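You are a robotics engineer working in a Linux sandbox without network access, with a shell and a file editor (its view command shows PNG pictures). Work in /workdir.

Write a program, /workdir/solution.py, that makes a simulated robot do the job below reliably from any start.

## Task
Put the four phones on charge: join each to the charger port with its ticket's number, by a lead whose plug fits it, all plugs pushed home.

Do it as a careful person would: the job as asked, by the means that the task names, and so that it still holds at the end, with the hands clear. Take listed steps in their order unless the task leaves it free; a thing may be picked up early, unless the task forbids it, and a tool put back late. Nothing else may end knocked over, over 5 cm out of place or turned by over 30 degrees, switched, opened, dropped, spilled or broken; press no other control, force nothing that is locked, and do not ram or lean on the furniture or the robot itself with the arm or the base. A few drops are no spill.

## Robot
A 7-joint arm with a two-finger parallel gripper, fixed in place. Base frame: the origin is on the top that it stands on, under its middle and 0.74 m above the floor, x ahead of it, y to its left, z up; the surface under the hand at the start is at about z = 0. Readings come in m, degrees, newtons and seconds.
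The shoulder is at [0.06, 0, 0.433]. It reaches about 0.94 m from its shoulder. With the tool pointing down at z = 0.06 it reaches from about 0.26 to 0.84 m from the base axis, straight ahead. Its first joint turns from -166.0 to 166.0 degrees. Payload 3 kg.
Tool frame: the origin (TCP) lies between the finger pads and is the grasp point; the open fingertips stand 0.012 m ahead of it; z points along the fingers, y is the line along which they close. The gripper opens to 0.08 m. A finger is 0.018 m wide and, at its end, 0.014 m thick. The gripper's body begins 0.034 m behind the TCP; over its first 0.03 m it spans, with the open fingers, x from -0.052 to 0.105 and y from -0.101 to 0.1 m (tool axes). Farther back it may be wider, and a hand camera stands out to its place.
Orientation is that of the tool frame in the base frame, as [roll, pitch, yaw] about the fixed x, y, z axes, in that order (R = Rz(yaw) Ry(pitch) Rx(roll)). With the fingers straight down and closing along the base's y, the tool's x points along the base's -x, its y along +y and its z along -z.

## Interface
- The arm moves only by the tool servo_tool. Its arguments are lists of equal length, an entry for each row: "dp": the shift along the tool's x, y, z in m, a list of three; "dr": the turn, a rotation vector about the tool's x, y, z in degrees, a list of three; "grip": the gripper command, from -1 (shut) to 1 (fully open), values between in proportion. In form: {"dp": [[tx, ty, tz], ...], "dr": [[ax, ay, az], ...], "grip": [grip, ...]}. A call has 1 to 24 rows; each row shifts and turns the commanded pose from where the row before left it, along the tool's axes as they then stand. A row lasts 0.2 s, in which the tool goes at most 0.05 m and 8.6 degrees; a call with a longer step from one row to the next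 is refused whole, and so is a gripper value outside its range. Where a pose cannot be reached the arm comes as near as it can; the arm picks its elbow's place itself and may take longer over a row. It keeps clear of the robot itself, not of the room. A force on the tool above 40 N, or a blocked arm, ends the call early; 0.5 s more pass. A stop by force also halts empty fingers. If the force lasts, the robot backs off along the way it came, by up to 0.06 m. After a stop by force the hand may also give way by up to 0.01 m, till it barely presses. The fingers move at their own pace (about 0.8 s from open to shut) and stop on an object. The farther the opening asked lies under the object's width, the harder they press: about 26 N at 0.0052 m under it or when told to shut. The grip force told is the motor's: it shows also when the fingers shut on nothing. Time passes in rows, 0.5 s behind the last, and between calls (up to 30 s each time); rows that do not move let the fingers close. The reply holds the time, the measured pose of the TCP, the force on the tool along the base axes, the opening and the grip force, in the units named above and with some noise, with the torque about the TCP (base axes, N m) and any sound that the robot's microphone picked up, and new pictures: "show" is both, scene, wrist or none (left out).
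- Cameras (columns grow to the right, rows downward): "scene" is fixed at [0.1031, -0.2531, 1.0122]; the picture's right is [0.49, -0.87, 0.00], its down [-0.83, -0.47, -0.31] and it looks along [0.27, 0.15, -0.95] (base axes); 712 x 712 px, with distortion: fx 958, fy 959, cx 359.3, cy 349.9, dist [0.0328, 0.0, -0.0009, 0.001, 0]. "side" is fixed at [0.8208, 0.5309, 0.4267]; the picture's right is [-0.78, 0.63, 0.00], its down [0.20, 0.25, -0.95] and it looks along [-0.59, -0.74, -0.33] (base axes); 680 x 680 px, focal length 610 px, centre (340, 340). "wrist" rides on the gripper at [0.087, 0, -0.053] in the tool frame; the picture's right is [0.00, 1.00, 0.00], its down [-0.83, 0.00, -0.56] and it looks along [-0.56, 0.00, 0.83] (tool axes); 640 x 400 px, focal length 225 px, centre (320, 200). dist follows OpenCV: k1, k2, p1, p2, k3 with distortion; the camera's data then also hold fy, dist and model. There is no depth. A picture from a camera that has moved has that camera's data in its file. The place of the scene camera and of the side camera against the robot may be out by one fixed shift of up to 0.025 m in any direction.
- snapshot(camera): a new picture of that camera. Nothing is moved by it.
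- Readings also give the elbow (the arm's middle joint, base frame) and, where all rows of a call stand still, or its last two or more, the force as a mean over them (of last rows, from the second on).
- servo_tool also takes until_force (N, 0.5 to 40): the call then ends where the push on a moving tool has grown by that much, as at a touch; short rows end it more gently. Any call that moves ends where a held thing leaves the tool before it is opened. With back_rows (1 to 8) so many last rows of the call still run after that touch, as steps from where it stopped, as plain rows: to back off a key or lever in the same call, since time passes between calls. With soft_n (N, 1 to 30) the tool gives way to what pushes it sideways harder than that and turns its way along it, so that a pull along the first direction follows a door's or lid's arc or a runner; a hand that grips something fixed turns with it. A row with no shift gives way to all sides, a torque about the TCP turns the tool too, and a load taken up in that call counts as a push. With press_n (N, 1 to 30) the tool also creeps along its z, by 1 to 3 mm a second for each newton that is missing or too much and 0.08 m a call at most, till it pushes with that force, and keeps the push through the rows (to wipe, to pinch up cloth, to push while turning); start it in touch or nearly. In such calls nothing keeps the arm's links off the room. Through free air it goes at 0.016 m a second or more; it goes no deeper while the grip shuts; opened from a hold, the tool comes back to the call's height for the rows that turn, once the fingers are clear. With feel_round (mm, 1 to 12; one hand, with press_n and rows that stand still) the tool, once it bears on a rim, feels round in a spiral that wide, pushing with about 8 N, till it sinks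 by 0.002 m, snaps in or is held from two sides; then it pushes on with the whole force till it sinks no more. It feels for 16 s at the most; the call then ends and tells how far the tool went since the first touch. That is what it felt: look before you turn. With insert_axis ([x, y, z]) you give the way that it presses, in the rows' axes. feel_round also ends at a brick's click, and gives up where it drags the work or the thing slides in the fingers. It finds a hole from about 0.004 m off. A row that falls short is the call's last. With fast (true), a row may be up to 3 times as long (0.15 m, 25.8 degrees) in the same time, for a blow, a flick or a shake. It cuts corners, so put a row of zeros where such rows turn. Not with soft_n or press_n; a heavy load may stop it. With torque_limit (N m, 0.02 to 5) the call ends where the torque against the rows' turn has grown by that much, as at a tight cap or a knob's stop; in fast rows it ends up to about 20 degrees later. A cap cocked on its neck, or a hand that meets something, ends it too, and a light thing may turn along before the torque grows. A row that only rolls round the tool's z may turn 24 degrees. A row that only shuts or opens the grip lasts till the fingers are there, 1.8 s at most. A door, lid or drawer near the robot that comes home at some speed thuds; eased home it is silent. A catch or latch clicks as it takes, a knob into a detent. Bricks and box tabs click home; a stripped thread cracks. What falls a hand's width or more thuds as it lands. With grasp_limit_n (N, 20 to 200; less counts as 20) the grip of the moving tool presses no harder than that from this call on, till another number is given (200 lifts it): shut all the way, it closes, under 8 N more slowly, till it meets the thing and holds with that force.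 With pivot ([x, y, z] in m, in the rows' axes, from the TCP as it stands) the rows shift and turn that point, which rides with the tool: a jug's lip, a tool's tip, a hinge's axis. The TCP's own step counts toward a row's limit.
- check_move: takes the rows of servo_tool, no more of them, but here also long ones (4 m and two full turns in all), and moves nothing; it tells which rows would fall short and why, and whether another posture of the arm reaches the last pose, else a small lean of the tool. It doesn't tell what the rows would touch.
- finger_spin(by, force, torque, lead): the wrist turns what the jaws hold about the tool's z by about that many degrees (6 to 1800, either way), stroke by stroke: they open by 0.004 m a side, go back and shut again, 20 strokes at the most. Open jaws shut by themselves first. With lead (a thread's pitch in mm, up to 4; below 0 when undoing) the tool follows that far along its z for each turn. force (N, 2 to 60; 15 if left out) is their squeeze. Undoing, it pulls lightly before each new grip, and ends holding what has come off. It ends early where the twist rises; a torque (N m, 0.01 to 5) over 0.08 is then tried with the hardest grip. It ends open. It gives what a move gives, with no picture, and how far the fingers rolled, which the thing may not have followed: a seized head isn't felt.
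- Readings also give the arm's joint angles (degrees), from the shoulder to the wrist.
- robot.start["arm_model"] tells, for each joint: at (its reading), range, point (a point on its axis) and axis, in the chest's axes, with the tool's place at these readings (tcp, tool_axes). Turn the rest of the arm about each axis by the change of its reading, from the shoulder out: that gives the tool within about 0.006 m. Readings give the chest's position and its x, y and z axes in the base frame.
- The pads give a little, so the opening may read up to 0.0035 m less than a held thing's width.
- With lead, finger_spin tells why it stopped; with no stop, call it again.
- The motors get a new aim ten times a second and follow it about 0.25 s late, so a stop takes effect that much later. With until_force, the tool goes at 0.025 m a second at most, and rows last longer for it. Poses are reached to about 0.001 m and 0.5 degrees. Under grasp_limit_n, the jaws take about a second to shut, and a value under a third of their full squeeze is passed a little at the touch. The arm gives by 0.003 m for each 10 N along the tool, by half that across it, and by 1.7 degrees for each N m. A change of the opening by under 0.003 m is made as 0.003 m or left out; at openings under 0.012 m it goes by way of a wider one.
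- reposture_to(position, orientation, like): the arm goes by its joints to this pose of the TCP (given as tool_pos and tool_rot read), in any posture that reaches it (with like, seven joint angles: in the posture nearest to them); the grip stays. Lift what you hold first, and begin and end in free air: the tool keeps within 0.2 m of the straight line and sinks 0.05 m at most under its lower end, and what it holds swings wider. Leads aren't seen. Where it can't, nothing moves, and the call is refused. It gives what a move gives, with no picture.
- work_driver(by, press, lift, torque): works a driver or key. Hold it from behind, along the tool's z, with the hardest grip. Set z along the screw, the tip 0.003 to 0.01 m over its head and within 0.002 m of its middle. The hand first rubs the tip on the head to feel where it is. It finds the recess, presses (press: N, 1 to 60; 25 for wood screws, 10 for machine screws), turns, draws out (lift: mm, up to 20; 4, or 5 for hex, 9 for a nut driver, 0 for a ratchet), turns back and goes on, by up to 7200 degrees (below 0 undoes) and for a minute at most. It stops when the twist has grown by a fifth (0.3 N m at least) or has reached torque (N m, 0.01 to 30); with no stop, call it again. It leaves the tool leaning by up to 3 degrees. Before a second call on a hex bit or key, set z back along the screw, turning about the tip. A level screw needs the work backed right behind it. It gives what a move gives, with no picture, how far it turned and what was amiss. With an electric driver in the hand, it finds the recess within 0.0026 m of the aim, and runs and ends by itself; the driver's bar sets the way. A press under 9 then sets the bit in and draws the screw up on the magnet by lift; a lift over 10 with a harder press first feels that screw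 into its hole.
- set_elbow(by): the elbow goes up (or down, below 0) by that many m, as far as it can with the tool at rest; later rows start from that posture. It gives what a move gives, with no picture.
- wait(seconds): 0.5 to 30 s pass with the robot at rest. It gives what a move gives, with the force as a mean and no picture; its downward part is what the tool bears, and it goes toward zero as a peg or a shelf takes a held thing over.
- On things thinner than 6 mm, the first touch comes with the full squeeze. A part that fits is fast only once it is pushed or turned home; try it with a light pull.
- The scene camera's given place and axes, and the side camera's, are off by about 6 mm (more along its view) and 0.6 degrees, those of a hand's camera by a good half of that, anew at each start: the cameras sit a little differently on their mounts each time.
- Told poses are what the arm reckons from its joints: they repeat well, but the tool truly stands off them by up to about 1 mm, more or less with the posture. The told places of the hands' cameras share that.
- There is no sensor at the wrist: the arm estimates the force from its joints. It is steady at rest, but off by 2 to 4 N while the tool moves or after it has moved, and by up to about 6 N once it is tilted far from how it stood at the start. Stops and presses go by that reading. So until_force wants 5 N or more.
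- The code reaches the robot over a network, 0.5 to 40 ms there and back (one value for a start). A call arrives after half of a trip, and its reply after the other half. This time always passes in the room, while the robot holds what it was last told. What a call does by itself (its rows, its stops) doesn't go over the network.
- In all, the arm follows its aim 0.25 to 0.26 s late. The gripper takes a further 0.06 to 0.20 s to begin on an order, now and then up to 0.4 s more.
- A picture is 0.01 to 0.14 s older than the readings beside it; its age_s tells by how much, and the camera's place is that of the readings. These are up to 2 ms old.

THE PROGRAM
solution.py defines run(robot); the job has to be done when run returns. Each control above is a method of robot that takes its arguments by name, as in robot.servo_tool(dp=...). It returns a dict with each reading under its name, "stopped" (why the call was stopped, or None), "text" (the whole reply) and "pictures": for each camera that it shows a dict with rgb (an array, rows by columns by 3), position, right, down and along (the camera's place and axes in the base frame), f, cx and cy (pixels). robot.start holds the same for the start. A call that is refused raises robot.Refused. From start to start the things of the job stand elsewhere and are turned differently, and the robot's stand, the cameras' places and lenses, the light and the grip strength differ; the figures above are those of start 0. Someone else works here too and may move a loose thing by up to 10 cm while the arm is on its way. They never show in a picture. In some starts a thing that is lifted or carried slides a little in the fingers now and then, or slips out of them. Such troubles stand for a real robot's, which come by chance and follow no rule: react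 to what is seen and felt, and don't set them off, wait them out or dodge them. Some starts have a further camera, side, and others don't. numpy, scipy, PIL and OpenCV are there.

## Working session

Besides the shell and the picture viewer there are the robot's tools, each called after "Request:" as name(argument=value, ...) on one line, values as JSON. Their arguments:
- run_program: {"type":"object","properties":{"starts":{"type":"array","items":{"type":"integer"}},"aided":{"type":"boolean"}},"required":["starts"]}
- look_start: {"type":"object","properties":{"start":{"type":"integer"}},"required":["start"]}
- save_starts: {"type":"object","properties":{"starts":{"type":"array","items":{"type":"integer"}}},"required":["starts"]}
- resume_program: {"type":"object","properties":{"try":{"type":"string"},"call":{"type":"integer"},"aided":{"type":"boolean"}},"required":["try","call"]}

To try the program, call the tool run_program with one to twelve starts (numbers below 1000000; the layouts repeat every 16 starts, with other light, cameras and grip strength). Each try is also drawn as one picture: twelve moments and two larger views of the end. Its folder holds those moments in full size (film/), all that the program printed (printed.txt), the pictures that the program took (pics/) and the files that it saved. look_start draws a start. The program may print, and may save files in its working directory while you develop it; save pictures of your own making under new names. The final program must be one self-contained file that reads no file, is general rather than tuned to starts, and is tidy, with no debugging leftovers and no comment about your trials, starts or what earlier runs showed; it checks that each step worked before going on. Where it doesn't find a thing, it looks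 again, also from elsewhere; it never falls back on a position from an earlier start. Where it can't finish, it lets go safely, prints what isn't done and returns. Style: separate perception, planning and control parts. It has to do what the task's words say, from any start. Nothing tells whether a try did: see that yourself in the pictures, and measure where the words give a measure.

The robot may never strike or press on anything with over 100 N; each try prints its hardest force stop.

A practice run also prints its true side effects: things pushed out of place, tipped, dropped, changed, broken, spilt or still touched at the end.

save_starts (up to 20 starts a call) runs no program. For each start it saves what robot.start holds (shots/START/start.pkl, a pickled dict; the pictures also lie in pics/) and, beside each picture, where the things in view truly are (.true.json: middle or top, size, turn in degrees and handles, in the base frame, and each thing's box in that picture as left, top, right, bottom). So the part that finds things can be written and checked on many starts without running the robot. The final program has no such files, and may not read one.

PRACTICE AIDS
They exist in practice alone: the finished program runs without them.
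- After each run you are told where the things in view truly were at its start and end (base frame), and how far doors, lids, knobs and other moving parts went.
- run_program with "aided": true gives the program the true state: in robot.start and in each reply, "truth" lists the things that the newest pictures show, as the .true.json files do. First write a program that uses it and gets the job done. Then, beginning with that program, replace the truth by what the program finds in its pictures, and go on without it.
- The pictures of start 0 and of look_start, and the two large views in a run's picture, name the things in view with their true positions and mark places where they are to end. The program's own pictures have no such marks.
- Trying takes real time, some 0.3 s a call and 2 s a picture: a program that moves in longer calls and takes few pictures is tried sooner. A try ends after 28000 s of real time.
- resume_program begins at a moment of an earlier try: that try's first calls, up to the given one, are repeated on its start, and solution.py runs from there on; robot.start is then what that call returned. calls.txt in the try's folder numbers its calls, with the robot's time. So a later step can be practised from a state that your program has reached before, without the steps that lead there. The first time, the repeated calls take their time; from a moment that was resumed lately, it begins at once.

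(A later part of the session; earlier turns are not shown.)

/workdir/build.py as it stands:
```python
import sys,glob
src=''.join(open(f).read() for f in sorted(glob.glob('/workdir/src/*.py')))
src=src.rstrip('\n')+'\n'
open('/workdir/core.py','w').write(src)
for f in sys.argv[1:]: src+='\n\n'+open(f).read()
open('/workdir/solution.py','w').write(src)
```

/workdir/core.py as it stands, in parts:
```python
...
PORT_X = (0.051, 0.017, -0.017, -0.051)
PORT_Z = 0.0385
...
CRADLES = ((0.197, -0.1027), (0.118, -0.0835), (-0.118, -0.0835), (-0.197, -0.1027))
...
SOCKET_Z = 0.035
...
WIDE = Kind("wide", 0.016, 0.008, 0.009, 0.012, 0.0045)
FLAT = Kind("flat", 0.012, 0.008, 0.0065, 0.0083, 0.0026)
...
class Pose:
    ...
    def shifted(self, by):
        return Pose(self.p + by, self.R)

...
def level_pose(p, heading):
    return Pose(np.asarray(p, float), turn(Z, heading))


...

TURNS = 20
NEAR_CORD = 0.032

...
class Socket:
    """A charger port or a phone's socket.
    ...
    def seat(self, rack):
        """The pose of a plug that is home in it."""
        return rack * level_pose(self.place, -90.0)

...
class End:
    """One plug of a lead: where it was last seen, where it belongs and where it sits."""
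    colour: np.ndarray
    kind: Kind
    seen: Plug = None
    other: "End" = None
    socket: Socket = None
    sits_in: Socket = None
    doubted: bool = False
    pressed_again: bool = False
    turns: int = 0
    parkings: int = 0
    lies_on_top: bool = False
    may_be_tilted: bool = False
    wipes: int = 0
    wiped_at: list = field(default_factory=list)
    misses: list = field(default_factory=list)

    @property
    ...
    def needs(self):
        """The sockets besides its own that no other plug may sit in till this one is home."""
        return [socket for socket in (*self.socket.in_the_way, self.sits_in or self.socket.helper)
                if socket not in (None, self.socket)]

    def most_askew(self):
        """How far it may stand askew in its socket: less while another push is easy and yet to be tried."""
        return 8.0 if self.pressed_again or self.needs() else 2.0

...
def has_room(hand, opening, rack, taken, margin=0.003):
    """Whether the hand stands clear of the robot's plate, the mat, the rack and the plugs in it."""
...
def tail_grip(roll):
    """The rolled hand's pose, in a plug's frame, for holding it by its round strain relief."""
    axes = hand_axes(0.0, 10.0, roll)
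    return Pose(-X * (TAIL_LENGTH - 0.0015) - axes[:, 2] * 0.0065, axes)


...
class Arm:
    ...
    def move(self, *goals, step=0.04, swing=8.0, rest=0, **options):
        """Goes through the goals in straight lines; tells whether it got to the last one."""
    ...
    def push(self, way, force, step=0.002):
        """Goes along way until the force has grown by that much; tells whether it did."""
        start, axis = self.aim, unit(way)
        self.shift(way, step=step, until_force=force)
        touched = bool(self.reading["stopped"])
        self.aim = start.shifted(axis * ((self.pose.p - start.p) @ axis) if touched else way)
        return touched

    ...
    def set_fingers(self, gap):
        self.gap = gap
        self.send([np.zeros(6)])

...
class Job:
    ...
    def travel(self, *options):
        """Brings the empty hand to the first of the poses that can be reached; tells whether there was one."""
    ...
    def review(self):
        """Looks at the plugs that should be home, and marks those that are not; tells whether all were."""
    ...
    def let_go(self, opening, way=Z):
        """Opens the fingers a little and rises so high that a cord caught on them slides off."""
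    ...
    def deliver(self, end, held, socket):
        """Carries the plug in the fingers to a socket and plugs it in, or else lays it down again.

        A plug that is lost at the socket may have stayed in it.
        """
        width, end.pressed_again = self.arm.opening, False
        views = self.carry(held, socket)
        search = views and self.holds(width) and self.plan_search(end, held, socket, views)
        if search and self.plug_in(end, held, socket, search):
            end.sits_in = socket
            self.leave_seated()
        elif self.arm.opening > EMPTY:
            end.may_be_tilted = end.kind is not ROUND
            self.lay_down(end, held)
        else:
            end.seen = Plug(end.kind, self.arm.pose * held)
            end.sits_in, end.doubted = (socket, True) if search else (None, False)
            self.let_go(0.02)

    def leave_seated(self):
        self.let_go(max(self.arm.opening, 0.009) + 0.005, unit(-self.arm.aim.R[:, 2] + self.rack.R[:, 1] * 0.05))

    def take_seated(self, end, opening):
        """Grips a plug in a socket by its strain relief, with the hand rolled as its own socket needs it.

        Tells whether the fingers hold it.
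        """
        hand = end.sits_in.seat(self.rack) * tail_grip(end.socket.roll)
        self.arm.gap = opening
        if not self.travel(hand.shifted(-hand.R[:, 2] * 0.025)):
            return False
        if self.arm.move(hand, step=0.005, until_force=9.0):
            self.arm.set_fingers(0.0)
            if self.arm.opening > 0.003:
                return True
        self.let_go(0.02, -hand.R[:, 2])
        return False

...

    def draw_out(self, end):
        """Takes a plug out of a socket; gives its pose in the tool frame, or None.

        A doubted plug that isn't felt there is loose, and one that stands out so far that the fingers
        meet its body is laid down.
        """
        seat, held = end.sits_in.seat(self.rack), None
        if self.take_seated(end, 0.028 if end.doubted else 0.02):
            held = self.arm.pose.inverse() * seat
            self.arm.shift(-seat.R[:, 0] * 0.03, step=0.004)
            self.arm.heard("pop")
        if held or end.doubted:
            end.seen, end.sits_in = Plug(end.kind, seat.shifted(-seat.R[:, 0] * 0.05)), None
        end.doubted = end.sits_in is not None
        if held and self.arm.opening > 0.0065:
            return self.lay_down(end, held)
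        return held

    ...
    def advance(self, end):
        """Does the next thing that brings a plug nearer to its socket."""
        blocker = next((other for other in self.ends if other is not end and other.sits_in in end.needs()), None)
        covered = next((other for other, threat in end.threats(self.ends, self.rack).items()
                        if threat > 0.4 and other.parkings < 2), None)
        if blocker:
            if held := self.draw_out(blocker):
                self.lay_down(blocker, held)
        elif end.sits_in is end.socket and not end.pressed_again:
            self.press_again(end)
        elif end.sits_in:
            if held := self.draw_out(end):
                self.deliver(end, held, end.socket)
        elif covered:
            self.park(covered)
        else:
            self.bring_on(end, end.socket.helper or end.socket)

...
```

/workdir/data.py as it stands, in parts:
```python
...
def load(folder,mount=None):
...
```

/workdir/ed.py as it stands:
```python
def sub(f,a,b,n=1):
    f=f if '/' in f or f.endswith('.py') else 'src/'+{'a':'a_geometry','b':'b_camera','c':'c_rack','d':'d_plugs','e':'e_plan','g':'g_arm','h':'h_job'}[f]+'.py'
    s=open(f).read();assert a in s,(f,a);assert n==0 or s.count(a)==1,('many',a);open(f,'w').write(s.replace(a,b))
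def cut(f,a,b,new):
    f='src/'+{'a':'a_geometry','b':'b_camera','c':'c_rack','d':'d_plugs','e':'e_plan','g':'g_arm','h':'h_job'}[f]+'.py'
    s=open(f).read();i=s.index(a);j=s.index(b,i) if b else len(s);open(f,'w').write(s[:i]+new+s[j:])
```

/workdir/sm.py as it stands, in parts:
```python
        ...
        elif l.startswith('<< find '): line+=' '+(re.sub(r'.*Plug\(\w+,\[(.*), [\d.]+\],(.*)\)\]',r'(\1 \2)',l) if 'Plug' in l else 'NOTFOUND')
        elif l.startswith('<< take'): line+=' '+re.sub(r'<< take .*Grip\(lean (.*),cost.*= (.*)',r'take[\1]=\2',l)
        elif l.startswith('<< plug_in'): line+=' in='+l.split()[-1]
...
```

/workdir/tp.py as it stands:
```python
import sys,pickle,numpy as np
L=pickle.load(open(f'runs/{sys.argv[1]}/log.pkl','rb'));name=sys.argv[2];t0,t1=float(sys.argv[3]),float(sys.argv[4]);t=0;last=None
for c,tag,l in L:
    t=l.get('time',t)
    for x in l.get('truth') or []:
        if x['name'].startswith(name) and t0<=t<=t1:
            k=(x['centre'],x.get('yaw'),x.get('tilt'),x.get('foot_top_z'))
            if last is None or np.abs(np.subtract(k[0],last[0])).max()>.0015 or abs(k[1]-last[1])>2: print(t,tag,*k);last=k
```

```bash
cd /workdir && export OMP_NUM_THREADS=1; python3 sm.py 029_start131 | cut -c1-200; python3 tp.py 029_start131 'white flat' 300 900;  python3 tp.py 029_start131 'orange flat' 100 900 | tail -8
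```

```text
== 029_start131
 roll_for [phone 2] = -38.0000
32 t20 wide[14, -5]: (0.4067, 0.2031 -87,q0.96) take[8,h-87,at -16]=0.0009 in=True
65 t68 wide[12, -4]: (0.3039, 0.164 -114,q0.97) take[8,h-114,at -16]=0.0010 in=True
98 t108 wide[10, -12]: (0.3017, 0.2275 -111,q0.98) take[8,h-111,at -16]=0.0007 in=True
129 t147 flat[10, -12]: (0.2493, 0.2481 -112,q0.99) take[8,h-112,at -16]=0.0009 in=True
159 t187 flat[10, -12]: << take_seated  = True out in=True
181 t214 flat[14, -5]: (0.4665, 0.1803 -39,q0.95) take[20,h-53,at -17]=0.0010 in=True
214 t252 round[12, -4]: (0.2312, 0.1571 -88,q0.91) TOW TOW take[6,h-105,along 14]=0.0009
240 t301 round[12, -4]: untwist (0.2125, 0.1845 -179,q0.86) take[8,h-13,at -13M]=0.0006 LAY_DOWN
260 t334 round[12, -4]: untwist (0.2203, 0.183 161,q0.87) take[8,h-19,at -3M]=None
273 t353 round[12, -4]: (0.2199, 0.1828 162,q0.87) TOW take[-12,h151,along 6]=0.0011
299 t394 round[12, -4]: (0.1965, 0.2795 137,q0.93) take[20,h151,at -17]=0.0010 in=True untwist
330 t437 wide[6, -5]: (0.6611, 0.0888 -56,q0.98) TOW take[6,h-78,along 4]=0.0000
350 t480 wide[6, -5]: (0.532, 0.1389 -69,q0.96) TOW TOW take[6,h-106,along 20]=0.0009
377 t524 wide[6, -5]: (0.4598, 0.2319 -14,q0.95) take[8,h-14,at -16]=0.0009 in=True
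408 t558 round[6, -5]: (0.6177, 0.1825 -42,q0.98) take[8,h-42,at -16]=0.0012 in=True review=False
462 t609 wide[14, -5]: PRESS_AGAIN << take_seated  = True review=True
476 t622 flat[14, -5]: PRESS_AGAIN << take_seated  = False review=True
492 t637 wide[12, -4]: PRESS_AGAIN << take_seated  = True untwist review=True
510 t655 round[12, -4]: PRESS_AGAIN << take_seated  = True untwist review=True
528 t676 wide[6, -5]: PRESS_AGAIN << take_seated  = True review=True
548 t693 round[6, -5]: PRESS_AGAIN << take_seated  = True review=True
568 t710 wide[10, -12]: PRESS_AGAIN << take_seated  = True review=True review=True
300.9 tow [0.587, 0.097, 0.035] -180.0 90 [0.031, 0.039]
467.5 tow [0.582, 0.098, 0.035] -163.0 90 [0.031, 0.039]
626.1 take_seated [0.583, 0.099, 0.032] -167.0 101 [0.024, 0.039]
627.0 take_seated [0.587, 0.099, 0.031] -176.0 105 [0.022, 0.039]
628.2 take_seated [0.586, 0.099, 0.033] -175.0 97 [0.027, 0.039]
198.8 carry [0.194, 0.159, 0.089] -180.0 90 [0.085, 0.093]
199.8 carry [0.193, 0.136, 0.089] -180.0 90 [0.085, 0.093]
202.0 plug_in [0.196, 0.112, 0.035] -180.0 90 [0.031, 0.039]
204.2 plug_in [0.196, 0.104, 0.035] -180.0 90 [0.031, 0.039]
205.2 plug_in [0.193, 0.107, 0.035] -180.0 90 [0.031, 0.039]
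207.0 plug_in [0.193, 0.101, 0.035] -180.0 91 [0.031, 0.039]
208.8 plug_in [0.193, 0.097, 0.035] 180.0 91 [0.031, 0.039]
316.3 touch_mat [0.193, 0.097, 0.033] 178.0 96 [0.027, 0.039]
```

```bash
cd /workdir && export OMP_NUM_THREADS=1; python3 sm.py 029_start158 | cut -c1-200
```

```text
== 029_start158
 roll_for [phone 2] = -22.0000
29 t18 wide[14, -6]: (0.4322, -0.211 -136,q0.98) take[8,h-136,at -16]=0.0010 in=True
62 t62 wide[11, -4]: (0.2893, -0.1527 -136,q0.97) take[8,h-136,at -16]=0.0009 in=True
96 t110 wide[10, -12]: (0.363, -0.1271 -133,q0.98) take[8,h-133,at -16]=0.0009 DROP_FRONT in=False
126 t149 wide[10, -12]: PRESS_AGAIN << take_seated  = False review=False
142 t161 wide[14, -6]: PRESS_AGAIN << take_seated  = True review=True
156 t173 wide[11, -4]: PRESS_AGAIN << take_seated  = True review=True
170 t196 wide[10, -12]: << take_seated  = False out=None
177 t214 round[11, -4]: untwist (0.2513, -0.1129 -151,q0.97) take[8,h-151,at -16]=0.0013 in=True untwist
207 t252 wide[10, -12]: (0.3572, -0.2641 -113,q0.97) TOW PARK(flat,[14, -6]) (0.471, -0.2513 -135,q0.97) take[8,h-135,at -16]=0.0009 LAY_DOWN
230 t292 wide[6, -4]: (0.5456, -0.4305 -169,q0.99) take[8,h-169,at -16]=0.0009 in=True
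263 t323 round[6, -4]: (0.5531, -0.4819 -110,q0.98) take[8,h-124,at -16]=0.0010 in=True
290 t366 wide[10, -12]: (0.3571, -0.2665 -119,q0.97) TOW PARK(flat,[14, -6]) (0.5154, -0.3389 -111,q0.98) take[8,h-111,at -16]=0.0011 LAY_DOWN
313 t402 wide[10, -12]: (0.3568, -0.2664 -120,q0.97) TOW TOW take[6,h-134,along 22]=0.0000
336 t426 wide[10, -12]: (0.3599, -0.2635 -121,q0.98) TOW TOW take[25,h-134,along 22]=0.0000
359 t449 wide[10, -12]: (0.3614, -0.2616 -122,q0.98) TOW TOW take[6,h-132,along 20]=0.0000
382 t473 flat[10, -12]: untwist (0.3222, -0.0899 -141,q0.99) take[8,h-141,at -16]=0.0009 DROP_IN in=False
417 t512 flat[10, -12]: << take_seated  = False out=None
424 t520 flat[10, -12]: (0.508, -0.3482 -86,q0.59) TOW TOW take[6,h-16,along 36]=-0.0001
456 t566 flat[10, -12]: untwist (0.5118, -0.297 -73,q0.94) TOW take[6,h-81,along 8]=0.0003
481 t622 flat[10, -12]: (0.3894, -0.1879 -110,q0.96) TOW PARK(wide,[10, -12]) (0.4128, -0.2114 -104,q0.97) TOW take[25,h-105,along 4]=0.0005
504 t649 flat[10, -12]: (0.3887, -0.1913 -113,q0.95) TOW PARK(wide,[10, -12]) (0.4166, -0.2064 -100,q0.98) TOW
516 t662 flat[10, -12]: (0.3889, -0.1911 -113,q0.95) TOW TOW take[6,h-105,along 22]=-0.0002
541 t696 flat[10, -12]: (0.4011, -0.1972 -116,q0.67) TOW TOW take[6,h-123,along 20]=0.0000
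574 t752 wide[10, -12]: untwist (0.4272, -0.196 -78,q0.96) TOW take[6,h-77,along 10]=0.0000
597 t796 wide[10, -12]: (0.4471, -0.2697 -95,q0.96) take[8,h-109,at -34]=0.0001 roll 6.0 of -6..18 in=True
633 t829 flat[10, -12]: (0.3913, -0.2842 -50,q0.71) TOW TOW take[6,h-162,along 34]=None
664 t872 flat[10, -12]: (0.3902, -0.2856 -47,q0.72) TOW TOW take[6,h-171,along 32]=0.0005
690 t897 flat[10, -12]: (0.3874, -0.2853 -49,q0.68) TOW TOW take[25,h-152,along 32]=0.0002 !!SOUND(721 tow pop) review=False
752 t963 round[11, -4]: PRESS_AGAIN << take_seated  = True review=True
769 t978 wide[6, -4]: PRESS_AGAIN << take_seated  = False review=False
788 t1000 wide[6, -4]: << take_seated  = False out=None
795 t1008 wide[10, -12]: PRESS_AGAIN << take_seated  = True review=True
812 t1021 round[6, -4]: PRESS_AGAIN << take_seated  = True review=True
832 t1046 wide[6, -4]: (0.4603, -0.311 -111,q0.81) take[8,h-111,at -34]=0.0001 roll -8.5 of -16..4 in=True
865 t1084 flat[10, -12]: (0.4027, -0.2708 -113,q0.78) take[20,h-113,at -26M]=None
875 t1103 flat[10, -12]: (0.4004, -0.2707 -109,q0.77) TOW take[25,h-145,along 10]=None
890 t1117 flat[10, -12]: (0.4007, -0.2698 -109,q0.79) take[20,h-123,at -17M]=0.0004 LAY_DOWN !!SOUND(903 lay_down pop) review=False
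923 t1147 wide[6, -4]: PRESS_AGAIN << take_seated  = False review=False
945 t1162 wide[6, -4]: << take_seated  = False out=None
952 t1170 wide[10, -12]: << take_seated  = False out=None
959 t1177 wide[6, -4]: (0.3755, -0.1676 94,q0.96) TOW TOW take[-12,h55,along 14]=None
984 t1205 wide[6, -4]: untwist (0.3754, -0.1671 95,q0.97) TOW TOW take[-12,h70,along 12]=None
1006 t1234 wide[6, -4]: untwist (0.3752, -0.1668 95,q0.97) TOW TOW
1025 t1251 wide[6, -4]: (0.3753, -0.1668 95,q0.96) TOW TOW take[25,h-147,along 12]=None
1044 t1270 wide[6, -4]: (0.3806, -0.1625 95,q0.95) TOW PARK(flat,[10, -12]) (0.3768, -0.091 -145,q0.92) take[8,h-145,at -16]=0.0045 LAY_DOWN
1073 t1310 wide[6, -4]: (0.3665, -0.1518 108,q0.97) TOW take[8,h108,at -16M]=0.0004 LAY_DOWN
1094 t1336 wide[6, -4]: untwist (0.3397, -0.1652 176,q0.96)
1098 t1340 wide[10, -12]: NOTFOUND (0.3003, -0.0892 -150,q0.99) TOW take[6,h-153,along 2]=None
1156 t1409 wide[10, -12]: NOTFOUND (0.3004, -0.0894 -150,q0.99) TOW take[6,h-136,along 4]=None
1214 t1473 wide[10, -12]: NOTFOUND (0.3002, -0.0898 -150,q0.99) TOW take[-12,h-118,along 6]=None
1272 t1539 wide[10, -12]: untwist NOTFOUND (0.3002, -0.0899 -147,q0.99) TOW take[6,h-152,along 10]=0.0003
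1336 t1624 wide[6, -4]: (0.3417, -0.1644 172,q0.96) take[8,h-174,at -16]=0.0004 LAY_DOWN
1354 t1644 wide[6, -4]: (0.3373, -0.1813 -177,q0.97) FLATTEN=False take[32,h-177,at -19M]=0.0007 LAY_DOWN
1372 t1664 wide[6, -4]: (0.4384, -0.2717 -140,q0.98) take[20,h-140,at -17]=0.0011 in=True
1405 t1693 flat[10, -12]: (0.3018, -0.0933 -156,q0.99) take[8,h-156,at -16]=0.0008 roll 13.5 of 2..14 in=True
1433 t1734 flat[10, -12]: << take_seated  = True out !!SOUND(1440 carry pop) in=False LAY_DOWN !!FORCE(1514 touch_mat) untwist review=False
1533 t1857 wide[6, -4]: PRESS_AGAIN << take_seated  = False review=False
1555 t1872 wide[6, -4]: << take_seated  = False out=None
1562 t1880 wide[10, -12]: (0.4013, -0.2016 -22,q0.92) take[8,h-22,at 7M]=None
1577 t1902 wide[10, -12]: untwist (0.4021, -0.181 -15,q0.94) TOW take[6,h-94,along 10]=0.0005
1596 t1929 wide[10, -12]: (0.3791, -0.1695 -33,q0.94) TOW take[6,h-111,along 10]=0.0005
1615 t1952 wide[10, -12]: (0.3825, -0.1576 -31,q0.96) TOW take[6,h-84,along 6]=0.0003
1634 t1976 wide[6, -4]: (0.3862, -0.2013 41,q0.79) take[8,h55,at 7M]=0.0010 LAY_DOWN !!SOUND(1650 lay_down pop) review=False
1670 t2022 wide[14, -6]: << take_seated  = False out=None
1677 t2029 wide[14, -6]: (0.4057, -0.3003 -156,q0.95)
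1683 t2036 wide[14, -6]: (0.4056, -0.3001 -156,q0.96) take[20,h-156,at -26M]=0.0006 LAY_DOWN
1700 t2062 wide[14, -6]: (0.3617, -0.2213 -147,q0.96) TOW PARK(wide,[6, -4]) (0.4271, -0.1603 81,q0.92) take[8,h81,at -16]=0.0012 LAY_DOWN
1726 t2099 wide[14, -6]: (0.3617, -0.221 -147,q0.97) take[20,h-147,at -17]=0.0009 in=True
1758 t2130 wide[6, -4]: (0.5652, -0.1885 124,q0.94) take[8,h124,at -16]=0.0010 LAY_DOWN
1776 t2163 flat[10, -12]: (0.2851, -0.0888 -125,q0.98) FLATTEN
1786 t2178 flat[10, -12]: untwist (0.2832, -0.0903 -127,q0.97) take[8,h-127,at -16]=0.0010 LAY_DOWN
1805 t2206 flat[10, -12]: untwist (0.2894, -0.0011 -151,q0.98) FLATTEN
1819 t2236 flat[10, -12]: untwist (0.2836, 0.0014 -160,q0.97) take[8,h-160,at -16]=0.0009 LAY_DOWN
1838 t2267 flat[14, -6]: (0.5057, -0.3425 -88,q0.97) take[8,h-88,at -16]=0.0010 in=True review=False
1895 t2324 wide[14, -6]: PRESS_AGAIN << take_seated  = True review=True
1915 t2341 flat[14, -6]: PRESS_AGAIN << take_seated  = True review=True review=True
```

```bash
cd /workdir && export OMP_NUM_THREADS=1; python3 - <<'E'
from ed import *
sub('sm.py',"        elif l.startswith('<< take'):","        elif l.startswith('<< take_seated'): line+=' NOTHELD'*('False' in l)\n        elif l.startswith('<< take'):")
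E
python3 sm.py 029_start150 029_start154 029_start155| grep -v "PRESS_AGAIN\( untwist\)* review=True" | cut -c1-200; grep -c DROP_ runs/029_*/log.txt; for f in runs/029_*; do python3 sm.py $(basename $f) | grep "PRESS_AGAIN" | grep "NOTHELD\|False\|!!" | sed "s/^/$(basename $f) /" | grep -v 158; done
```

```text
== 029_start150
 roll_for [phone 2] = -38.0000
32 t19 wide[12, -4]: (0.3441, 0.1853 -91,q0.98) take[8,h-91,at -16]=0.0009 in=True
65 t64 wide[14, -6]: (0.4023, 0.2066 -125,q0.98) take[8,h-125,at -16]=0.0008 in=True
96 t104 wide[10, -12]: (0.2133, 0.2497 -74,q0.98) take[20,h-74,at -17]=0.0012 DROP_FRONT in=False
125 t141 wide[10, -12]: PRESS_AGAIN NOTHELD review=False
169 t186 wide[10, -12]: NOTHELD out=None
176 t202 wide[10, -12]: (0.4112, 0.1178 -79,q0.99) TOW take[25,h-80,along 2]=0.0000
194 t228 wide[10, -12]: (0.4151, 0.1455 -77,q0.99) take[20,h-77,at -17M]=0.0008 LAY_DOWN
212 t249 wide[10, -12]: untwist (0.3546, 0.2835 -89,q0.99) take[8,h-89,at -16]=0.0007 in=True
244 t284 flat[10, -12]: (0.1643, 0.2308 -148,q0.98) take[8,h-176,at -34M]=None
254 t307 flat[10, -12]: untwist (0.1636, 0.2318 -153,q0.99) TOW take[6,h-176,along 4]=0.0011
278 t349 flat[10, -12]: (0.2928, 0.2238 -139,q0.97) take[8,h-139,at -34]=0.0000 roll -11.0 of -23..1 in=True
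325 t404 flat[10, -12]: out in=True untwist
348 t432 round[12, -4]: (0.2872, 0.186 -83,q0.91) take[8,h-83,at -16]=0.0010 DROP_IN in=False
376 t472 round[12, -4]: PRESS_AGAIN untwist untwist review=False
418 t524 wide[7, -4]: PARK(flat,[14, -6]) (0.4491, 0.1697 -139,q0.97) take[8,h-139,at -16]=0.0010 LAY_DOWN
435 t556 wide[7, -4]: (0.5798, 0.2351 -62,q0.73)
441 t563 flat[14, -6]: (0.5459, 0.2539 -105,q0.95) take[8,h-105,at 7M]=0.0000 LAY_DOWN
458 t586 flat[14, -6]: (0.6205, 0.1773 -79,q0.91) take[8,h-107,at 7M]=0.0000 LAY_DOWN
475 t607 flat[14, -6]: (0.5725, 0.1566 -106,q0.96) take[8,h-106,at -16]=0.0009 in=False LAY_DOWN
560 t714 flat[14, -6]: (0.5774, 0.1536 -111,q0.97) FLATTEN
574 t732 flat[14, -6]: (0.5853, 0.1451 -121,q0.96) FLATTEN
587 t748 flat[14, -6]: (0.5747, 0.1476 -128,q0.97) take[8,h-128,at -16]=0.0012 None LAY_DOWN
610 t774 flat[14, -6]: (0.4789, 0.1501 -84,q0.97) FLATTEN
619 t786 flat[14, -6]: untwist (0.479, 0.1477 -84,q0.98) take[8,h-84,at -16]=0.0012 in=True
657 t827 wide[7, -4]: (0.6412, 0.2022 -33,q0.96) take[8,h-33,at -16]=0.0010 in=False LAY_DOWN
699 t888 wide[7, -4]: (0.4437, 0.1847 -91,q0.98) FLATTEN
708 t900 wide[7, -4]: untwist (0.4437, 0.1846 -90,q0.99) take[8,h-90,at -16]=0.0008 in=True
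738 t930 round[7, -4]: (0.5981, 0.2336 -40,q0.98) take[8,h-40,at -16]=0.0012 in=True review=False
== 029_start154
 roll_for [phone 2] = -38.0000
33 t19 wide[14, -6]: (0.4329, -0.2404 -126,q0.97) !!FORCE(41 touch_mat) take[8,h-126,at -16]=0.0008 in=True
66 t67 wide[7, -5]: (0.529, -0.2632 -94,q0.97) TOW PARK(flat,[14, -6]) (0.4647, -0.2926 -141,q0.97) take[8,h-141,at -16]=0.0010 LAY_DOWN
89 t102 wide[7, -5]: (0.5643, -0.2771 -70,q0.88) TOW PARK(round,[7, -5]) (0.585, -0.2741 -101,q0.76) take[8,h-101,at -34]=0.0000 LAY_DOWN
115 t136 wide[7, -5]: (0.5639, -0.2772 -70,q0.97) TOW PARK(flat,[14, -6]) (0.5137, -0.3267 -129,q0.98) take[8,h-129,at -16]=0.0010 LAY_DOWN
138 t164 wide[7, -5]: (0.5412, -0.2772 -66,q0.98) take[8,h-66,at -16]=0.0011 DROP_CARRY
160 t188 wide[7, -5]: untwist (0.3706, -0.2556 -144,q0.98) take[20,h-144,at -17]=0.0009 in=True
194 t223 round[7, -5]: (0.6143, -0.2911 -75,q0.98) take[8,h-75,at -16]=0.0009 in=True
221 t267 wide[10, -11]: (0.3753, -0.0439 -141,q0.96) TOW take[6,h-143,along 10]=0.0000
241 t314 wide[10, -11]: (0.3334, -0.0842 -139,q0.97) TOW TOW take[6,h-166,along 22]=0.0000
266 t350 wide[11, -4]: untwist (0.2562, -0.1368 -165,q0.98) take[8,h-137,at -16]=0.0008 in=True
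299 t382 wide[10, -11]: (0.3259, -0.0731 -132,q0.98) TOW take[6,h-139,along 8]=0.0003
319 t426 wide[10, -11]: untwist (0.3086, -0.1178 -143,q0.99) take[8,h-143,at -16M]=0.0004 LAY_DOWN
338 t452 wide[10, -11]: untwist (0.29, -0.1439 -143,q0.98) take[8,h-143,at -16]=0.0010 DROP_FRONT in=False
368 t481 wide[10, -11]: PRESS_AGAIN NOTHELD review=False
456 t581 wide[10, -11]: NOTHELD out=None
463 t596 wide[10, -11]: (0.3277, -0.2338 -118,q0.99) TOW TOW take[6,h-148,along 14]=0.0000
486 t621 flat[10, -11]: (0.3272, 0.0171 130,q0.97) FLATTEN
496 t639 flat[10, -11]: (0.3265, 0.0221 134,q0.98) take[8,h134,at -16M]=None
507 t656 flat[10, -11]: untwist (0.3301, 0.0125 128,q0.97) TOW take[6,h129,along 2]=None
523 t680 flat[10, -11]: (0.3274, 0.0152 134,q0.97) take[20,h134,at -17M]=None
534 t698 flat[10, -11]: untwist (0.3271, 0.012 131,q0.98) TOW take[6,h133,along 4]=None
551 t724 flat[10, -11]: (0.3272, 0.0159 132,q0.98) take[8,h132,at -34M]=None
564 t745 flat[10, -11]: untwist (0.3185, 0.0122 132,q0.66) TOW PARK(wide,[10, -11]) (0.3277, 0.0296 116,q0.76) take[8,h116,at 7M]=0.0007 LAY_DOWN
588 t788 flat[10, -11]: (0.3307, 0.0184 131,q0.98) TOW take[6,h132,along 4]=0.0000
608 t826 wide[10, -11]: untwist (0.3905, 0.0147 -158,q0.98) FLATTEN
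622 t852 wide[10, -11]: (0.3912, 0.0104 -156,q0.98) FLATTEN
635 t873 wide[10, -11]: untwist NOTFOUND (0.2861, -0.0064 169,q0.99) TOW take[6,h95,along 18]=0.0000
700 t982 wide[10, -11]: (0.4051, 0.0034 115,q0.98) take[8,h115,at -16]=0.0010 in=True
733 t1033 flat[10, -11]: (0.3156, -0.0162 131,q0.98) take[8,h131,at -16]=0.0012 in=True
763 t1079 flat[10, -11]: out in=True
786 t1106 round[11, -4]: (0.3224, -0.073 19,q0.89) take[8,h-9,at -16]=0.0010 in=True
810 t1152 flat[14, -6]: untwist (0.4536, -0.2816 -77,q0.96) TOW take[-12,h-55,along 6]=0.0000
831 t1193 flat[14, -6]: (0.4984, -0.3227 -90,q0.98) take[8,h-90,at -16]=0.0011 in=False LAY_DOWN
929 t1333 flat[14, -6]: (0.5002, -0.3276 -106,q0.98) FLATTEN
938 t1346 flat[14, -6]: (0.4996, -0.3282 -104,q0.98) take[8,h-104,at -16]=0.0008 in=True review=False
== 029_start155
 roll_for [phone 2] = -38.0000
32 t19 wide[11, -4]: PARK(round,[11, -4]) (0.351, 0.2119 -108,q0.97) take[8,h-108,at -16]=0.0010 LAY_DOWN
49 t57 wide[11, -4]: (0.4042, 0.1941 -107,q0.98) take[8,h-107,at -16]=0.0009 in=True
84 t88 wide[14, -6]: (0.4667, 0.162 -96,q0.96) take[20,h-96,at -17]=0.0010 in=True
117 t131 wide[7, -5]: (0.5961, 0.2297 -85,q0.98) take[8,h-85,at -16]=0.0008 DROP_FRONT in=False
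148 t166 wide[7, -5]: PRESS_AGAIN NOTHELD review=False
201 t216 wide[7, -5]: NOTHELD out=None
208 t230 wide[7, -5]: (0.4456, 0.1117 -101,q0.98) take[20,h-101,at -26M]=0.0004 LAY_DOWN
228 t255 wide[7, -5]: (0.4352, 0.1943 -94,q0.99) take[8,h-94,at -16]=0.0009 in=True
261 t285 wide[10, -11]: (0.2543, 0.245 -97,q0.99) take[8,h-97,at -16]=0.0009 in=True
291 t328 flat[10, -11]: (0.2003, 0.2478 -143,q0.99) take[32,h-143,at -19]=0.0013 in=True
321 t371 flat[10, -11]: out DROP_IN in=False
344 t399 flat[10, -11]: PRESS_AGAIN untwist review=False
408 t463 flat[10, -11]: NOTHELD out=None
415 t482 flat[10, -11]: untwist !!FORCE(418 find) NOTFOUND TOW take[6,h-102,along 8]=0.0000
473 t560 flat[10, -11]: (0.2465, 0.1456 -146,q0.98) take[8,h-104,at -16M]=0.0005 LAY_DOWN
493 t587 flat[10, -11]: untwist (0.3144, 0.1743 -105,q0.98) take[8,h-105,at -16]=0.0009 in=True
524 t620 flat[10, -11]: out in=True untwist
547 t648 round[11, -4]: (0.2885, 0.1512 -89,q0.93) take[8,h-89,at -16]=0.0011 in=True untwist
575 t691 flat[14, -6]: (0.5222, 0.1552 -86,q0.97) take[8,h-86,at -16]=0.0009 in=True
605 t729 round[7, -5]: (0.6489, 0.2322 -37,q0.98) take[8,h-37,at -16]=0.0011 in=True review=False
runs/029_start131/log.txt:0
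runs/029_start133/log.txt:3
runs/029_start143/log.txt:0
runs/029_start146/log.txt:2
runs/029_start147/log.txt:3
runs/029_start148/log.txt:0
runs/029_start150/log.txt:2
runs/029_start152/log.txt:2
runs/029_start153/log.txt:0
runs/029_start154/log.txt:2
runs/029_start155/log.txt:2
runs/029_start158/log.txt:2
029_start131 476 t622 flat[14, -5]: PRESS_AGAIN NOTHELD review=True
029_start133 60 t65 wide[14, -6]: PRESS_AGAIN NOTHELD review=False
029_start133 240 t278 round[11, -4]: PRESS_AGAIN untwist untwist review=False
029_start147 344 t396 round[12, -4]: PRESS_AGAIN untwist untwist review=False
029_start150 125 t141 wide[10, -12]: PRESS_AGAIN NOTHELD review=False
029_start150 376 t472 round[12, -4]: PRESS_AGAIN untwist untwist review=False
029_start154 368 t481 wide[10, -11]: PRESS_AGAIN NOTHELD review=False
029_start155 148 t166 wide[7, -5]: PRESS_AGAIN NOTHELD review=False
029_start155 344 t399 flat[10, -11]: PRESS_AGAIN untwist review=False
```

```bash
cd /workdir && export OMP_NUM_THREADS=1; grep -n "^41[0-9] " runs/029_start155/log.txt | cut -c1-220; python3 - <<'E'
import pickle
L=pickle.load(open('runs/029_start155/log.pkl','rb'))
for c,t,l in L:
    if 480<l.get('time',0)<497: print(c,t,l['time'],l.get('joint angles'),l.get('stopped'))
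E
python3 tp.py 029_start155 'orange flat' 370 570
```

```text
374:410 take_seated t 476.3 [0.2124, 0.1233, 0.0592] [141.7, -8.0, -84.1] F [0.9, -2.4, -0.2] w 0.0277  
375:411 take_seated t 477.8 [0.1978, 0.1189, 0.0408] [141.7, -8.0, -84.1] F [1.5, -0.7, 0.5] w 0.0277  
376:412 take_seated t 478.9 [0.1984, 0.1194, 0.0408] [141.8, -7.9, -84.1] F [3.2, 1.9, -1.3] w 0.0  
377:413 take_seated t 480.1 [0.1978, 0.1188, 0.0408] [141.6, -7.9, -84.0] F [1.5, -0.7, 0.8] w 0.02  
378:415 take_seated t 482.0 [0.2136, 0.1238, 0.2105] [141.7, -8.0, -83.8] F [0.3, -1.6, 0.6] w 0.02  
382:416 untwist t 484.2 [0.4307, 0.1871, 0.2603] [179.9, -9.9, -90.0] F [0.2, -0.3, 1.7] w 0.02  
384:418 find t 486.4 [0.2254, 0.1988, 0.1252] [-179.8, -31.0, -90.3] F [1.5, -0.4, 1.3] w 0.08  stopped in row 9: the arm was blocked (arm near the robot's body); the
servo_tool take_seated 480.1 [-8.4, 40.2, 23.8, 157.8, -32.7, 29.0, -42.7] None
servo_tool take_seated 482.0 [-31.6, -17.1, 68.8, 165.7, 28.0, 64.2, -84.8] None
reposture_to untwist 484.2 [12.1, -2.5, 16.8, 149.6, -12.8, 38.3, -50.7] None
servo_tool find 486.4 [29.3, 15.4, 23.7, 159.2, -39.1, 40.0, 1.4] stopped in row 9: the arm was blocked (arm near the robot's body); the commanded pose is now the measured one
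servo_tool find 487.3 [30.8, 18.6, 22.3, 158.8, -41.9, 41.4, 4.9] None
servo_tool find 491.9 [29.4, 13.8, 26.2, 154.6, -33.1, 48.0, -3.1] None
370.8 advance [0.587, 0.097, 0.035] -180.0 90 [0.031, 0.039]
375.9 take_seated [0.587, 0.097, 0.035] 180.0 91 [0.03, 0.039]
378.0 draw_out [0.587, 0.128, 0.035] 180.0 91 [0.031, 0.04]
382.8 carry [0.193, 0.16, 0.087] 180.0 91 [0.082, 0.091]
383.7 carry [0.194, 0.136, 0.088] 180.0 91 [0.083, 0.092]
385.9 plug_in [0.197, 0.112, 0.034] 180.0 91 [0.03, 0.039]
388.0 plug_in [0.197, 0.104, 0.034] 180.0 91 [0.03, 0.039]
388.9 plug_in [0.194, 0.107, 0.035] 180.0 91 [0.031, 0.039]
390.8 plug_in [0.194, 0.101, 0.035] 179.0 91 [0.031, 0.039]
394.9 plug_in [0.194, 0.101, 0.031] 177.0 103 [0.022, 0.039]
405.9 take_seated [0.192, 0.102, 0.032] -178.0 99 [0.025, 0.039]
407.5 press_again [0.191, 0.103, 0.031] -173.0 101 [0.023, 0.04]
408.4 press_again [0.192, 0.103, 0.03] -176.0 106 [0.019, 0.04]
410.4 press_again [0.201, 0.101, 0.029] 159.0 109 [0.018, 0.04]
477.8 take_seated [0.199, 0.1, 0.025] 162.0 125 [0.009, 0.04]
478.9 take_seated [0.195, 0.101, 0.027] 160.0 114 [0.015, 0.039]
480.1 take_seated [0.197, 0.101, 0.025] 151.0 123 [0.011, 0.04]
482.0 take_seated [0.196, 0.102, 0.027] 153.0 112 [0.014, 0.039]
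546.6 tow [0.197, 0.122, 0.007] 138.0 78 [-0.002, 0.015]
551.9 tow [0.225, 0.135, 0.007] 120.0 79 [-0.002, 0.015]
556.8 tow [0.247, 0.145, 0.005] 124.0 87 [0.0, 0.009]
```

```bash
cd /workdir && export OMP_NUM_THREADS=1; for f in runs/02[2-9]_*; do python3 sm.py $(basename $f) 2>/dev/null | grep "SLIP\|carry=False\|SOUND" | grep -v DROP | sed "s/^/$(basename $f) /" | cut -c1-210; done; cat runs/02[4-9]_*/log.txt | grep -o "stopped in row [0-9]*: .*" | sed 's/stopped in row [0-9]*: //' | cut -c1-45 | sort | uniq -c
```

```text
022_start73 74 t82 round[11, -4]: (0.3413, 0.0328 -96,q0.93) take[8,h-96,at -16]=0.0010 !!SLIP(92) in=False
024_start96 168 t205 wide[11, -4]: (0.4104, -0.1261 -138,q0.88) TOW take[6,h-138,along 8]=0.0002 !!SOUND(182 tow pop) review=False
024_start96 257 t304 wide[10, -12]: PARK(wide,[11, -4]) (0.4296, -0.1216 -162,q0.90) TOW take[6,h-152,along 6]=0.0000 !!SOUND(271 tow pop) untwist review=False
024_start96 532 t647 wide[11, -4]: untwist (0.4362, -0.1045 -155,q0.80) take[8,h-155,at -16]=0.0005 LAY_DOWN !!SOUND(546 lay_down pop) review=False
025_start96 597 t862 flat[10, -12]: untwist (0.4452, -0.2027 -82,q0.90) FLATTEN=False take[8,h-124,at 7M]=-0.0001 !!SLIP(608)
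026_start105 611 t793 flat[11, -13]: !!SOUND(612 untwist thud) untwist (0.478, 0.0385 -82,q0.77) FLATTEN
026_start105 646 t841 flat[11, -13]: !!SOUND(654 find thud) (0.2843, 0.1623 134,q0.97) take[8,h134,at -16]=0.0007 LAY_DOWN
026_start128 229 t322 flat[10, -12]: (0.3648, -0.1189 -139,q0.89) FLATTEN=False take[8,h-167,at -16]=0.0011 !!SOUND(242 carry pop) in=True review=False
026_start128 492 t673 wide[11, -4]: (0.3994, -0.1307 -57,q0.89) TOW take[6,h-83,along 10]=0.0005 !!SOUND(514 tow pop) review=False
027_start109 81 t85 round[11, -4]: (0.3381, 0.2094 -93,q0.89) take[8,h-93,at -16]=0.0008 !!SOUND(104 plug_in pop) in=True review=True
027_start99 292 t354 round[12, -4]: (0.2681, 0.3181 -116,q0.96) !!FORCE(300 touch_mat) take[8,h-116,at -16]=0.0009 !!SOUND(316 plug_in pop) in=True untwist review=True
029_start158 690 t897 flat[10, -12]: (0.3874, -0.2853 -49,q0.68) TOW TOW take[25,h-152,along 32]=0.0002 !!SOUND(721 tow pop) review=False
029_start158 890 t1117 flat[10, -12]: (0.4007, -0.2698 -109,q0.79) take[20,h-123,at -17M]=0.0004 LAY_DOWN !!SOUND(903 lay_down pop) review=False
029_start158 1433 t1734 flat[10, -12]: out !!SOUND(1440 carry pop) in=False LAY_DOWN !!FORCE(1514 touch_mat) untwist review=False
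029_start158 1634 t1976 wide[6, -4]: (0.3862, -0.2013 41,q0.79) take[8,h55,at 7M]=0.0010 LAY_DOWN !!SOUND(1650 lay_down pop) review=False
      4 the arm was blocked (arm near the robot's bod
   3358 the force on the tool changed by as much as w
     24 the force on the tool passed its limit at 40 
      1 the force on the tool passed its limit at 47 
      1 the held thing left the tool; the commanded p
```

```bash
cd /workdir && export OMP_NUM_THREADS=1; python3 - <<'E'
from ed import *
sub('e','    pressed_again: bool = False\n','    presses: int = 0\n')
sub('e','return 8.0 if self.pressed_again or self.needs() else 2.0','return 2.0 if self.presses < PRESSES and not self.needs() else 8.0')
sub('e','TURNS = 20\n','TURNS, PRESSES = 20, 2\n')
sub('h','width, end.pressed_again = self.arm.opening, False','width, end.presses = self.arm.opening, 0')
sub('h','end.sits_in is end.socket and not end.pressed_again:','end.sits_in is end.socket and end.presses < PRESSES:')
cut('h','    def take_seated(','    def draw_out','''    def take_seated(self, end):
        """Grips a plug in a socket by its strain relief, with the hand rolled as its own socket needs it.

        Tells whether the fingers hold it. For a doubted plug they open as wide as there is room.
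        """
        hand = end.sits_in.seat(self.rack) * tail_grip(end.socket.roll)
        others = [socket for socket in self.taken if socket is not end.sits_in]
        self.arm.gap = next((gap for gap in (0.036, 0.028) if end.doubted and has_room(hand, gap, self.rack, others)), 0.02)
        if not self.travel(hand.shifted(-hand.R[:, 2] * 0.025)):
            return False
        if self.arm.move(hand, step=0.005, until_force=9.0):
            self.arm.set_fingers(0.0)
            if self.arm.opening > 0.003:
                return True
        self.let_go(0.02, -hand.R[:, 2])
        return False

    def press_again(self, end):
        """Gives a plug that doesn't look quite home another straight push."""
        if self.take_seated(end):
            self.arm.push(-self.rack.R[:, 1] * 0.02, 21.0)
            self.leave_seated()
        end.presses, end.doubted = end.presses + 1, False
        self.review()

''')
sub('h','if self.take_seated(end, 0.028 if end.doubted else 0.02):','if self.take_seated(end):')
E
python3 build.py; python3 - <<'E'
from core import *
rack=level_pose((.44,.135,0),0)
S=[Socket('p',WIDE,np.array([x,0,PORT_Z])) for x in PORT_X]+[Socket('ph',FLAT,np.array([x,0,SOCKET_Z])) for x,_ in CRADLES]
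for s in S:
    for roll in ([0] if s is not S[-1] else (-22,-38)):
        hand=s.seat(rack)*tail_grip(roll)
        print(s.place,roll,[has_room(hand,g,rack,[o for o in S if o is not s]) for g in (.036,.028,.02)],[has_room(hand,g,rack,[]) for g in (.036,.028,.02)])
E
```

```text
[0.051  0.     0.0385] 0 [False, False, False] [True, True, True]
[0.017  0.     0.0385] 0 [False, False, False] [True, True, True]
[-0.017   0.      0.0385] 0 [False, False, False] [True, True, True]
[-0.051   0.      0.0385] 0 [False, False, False] [True, True, True]
[0.197 0.    0.035] 0 [True, True, True] [True, True, True]
[0.118 0.    0.035] 0 [True, True, True] [True, True, True]
[-0.118  0.     0.035] 0 [True, True, True] [True, True, True]
[-0.197  0.     0.035] -22 [True, True, True] [True, True, True]
[-0.197  0.     0.035] -38 [np.False_, np.False_, np.False_] [np.False_, np.False_, np.False_]
```

```bash
cd /workdir && cat > lt.py <<'E'
import glob,re,sys,os,collections
T=collections.defaultdict(list)
for f in sorted(glob.glob('runs/*_start*')):
    n,s=map(int,re.match(r'runs/(\d+)_start(\d+)',f).groups())
    if n<int(sys.argv[1]) or not os.path.exists(f+'/calls.txt'): continue
    if os.path.exists(f+'/log.txt') and 'DROP_' in open(f+'/log.txt').read(): continue
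    p=open(f+'/printed.txt').read() if os.path.exists(f+'/printed.txt') else ''
    last=open(f+'/calls.txt').read().strip().split('\n')[-1]
    t=re.findall(r'([\d.]+) ?s\b',last) or re.findall(r'[\d.]+',last)[1:2]
    T[s%16].append(f"{n}/{s}:{float(t[0]):.0f}"+('' if 'All four' in p else 'FAIL'))
for k in sorted(T): print(k,' '.join(T[k]))
E
tail -2 runs/029_start131/calls.txt | cut -c1-200; python3 lt.py 24
```

```text
601 737.2 s servo_tool
602 738.3 s servo_tool
0 24/96:873FAIL 25/96:1225FAIL 26/112:416 26/128:1392FAIL 27/128:511 27/96:427 28/144:408
1 24/97:483 26/113:564 28/145:546
2 24/98:401 27/114:417 28/130:421
3 26/99:852 27/99:645 28/131:641 29/131:738
4 27/116:367 29/148:511
5 26/101:622 27/101:385 28/133:578
6 26/102:476 27/118:484
7 26/103:409 28/135:369
8 26/104:556 27/104:445
9 26/105:1322FAIL 27/105:712 28/137:468 29/153:678
10 26/106:558 27/106:523 28/138:587
11 24/91:387 27/123:420
12 24/92:367 28/140:397
13 24/93:418 26/109:730 27/109:501 28/141:468
14 24/94:585FAIL 26/110:364 28/142:374
15 24/95:424 28/143:706 29/143:632
```

```bash
cd /workdir && python3 build.py && awk 'length>120{print FILENAME": "FNR": "length}' src/*.py; cat > lint.py <<'E'
import ast,re,collections
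s=open('solution.py').read();t=ast.parse(s)
used=collections.Counter()
for n in ast.walk(t):
    if isinstance(n,ast.Name) and isinstance(n.ctx,ast.Load): used[n.id]+=1
    if isinstance(n,ast.Attribute) and isinstance(n.ctx,ast.Load): used[n.attr]+=1
for n in ast.walk(t):
    if isinstance(n,(ast.FunctionDef,ast.ClassDef)) and not used[n.name] and not n.name.startswith('__'): print('unused def',n.name)
    if isinstance(n,ast.alias) and not used[n.asname or n.name]: print('unused import',n.name)
    if isinstance(n,ast.Attribute) and isinstance(n.ctx,ast.Store) and not used[n.attr]: print('unused attr',n.attr)
    if isinstance(n,ast.AnnAssign) and not used[n.target.id]: print('unused field',n.target.id)
    if isinstance(n,ast.FunctionDef):
        st={x.id for x in ast.walk(n) if isinstance(x,ast.Name) and isinstance(x.ctx,ast.Store)}|{a.arg for a in n.args.args}
        ld={x.id for x in ast.walk(n) if isinstance(x,ast.Name) and isinstance(x.ctx,ast.Load)}
        if st-ld-{'_','self'}: print(n.name,'unused',st-ld-{'_','self'})
for n in t.body:
    if isinstance(n,ast.Assign):
        for x in ast.walk(n):
            if isinstance(x,ast.Name) and isinstance(x.ctx,ast.Store) and not used[x.id]: print('unused const',x.id)
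L=s.split('\n')
for i,l in enumerate(L):
    if l.startswith('# ====') and L[i+1].startswith('# ') and not L[i+1].startswith('# =='):
        if not(L[i-1]=='' and (L[i-2]=='' and L[i-3]!='' or i<25)): print('blank lines before',i+1,L[i+1])
print(len(L),'lines')
E
python3 lint.py
```

```text
src/c_rack.py: 98: 126
src/c_rack.py: 99: 122
src/c_rack.py: 102: 125
src/c_rack.py: 104: 122
src/c_rack.py: 132: 123
src/c_rack.py: 149: 121
src/h_job.py: 120: 124
src/h_job.py: 362: 122
src/h_job.py: 489: 124
blank lines before 138 # Perception: pictures
blank lines before 211 # Perception: the rack, its tickets and sockets, and the hand camera's mount
blank lines before 635 # Planning: which plug goes where, and in which order
blank lines before 1222 # The job
1842 lines
```

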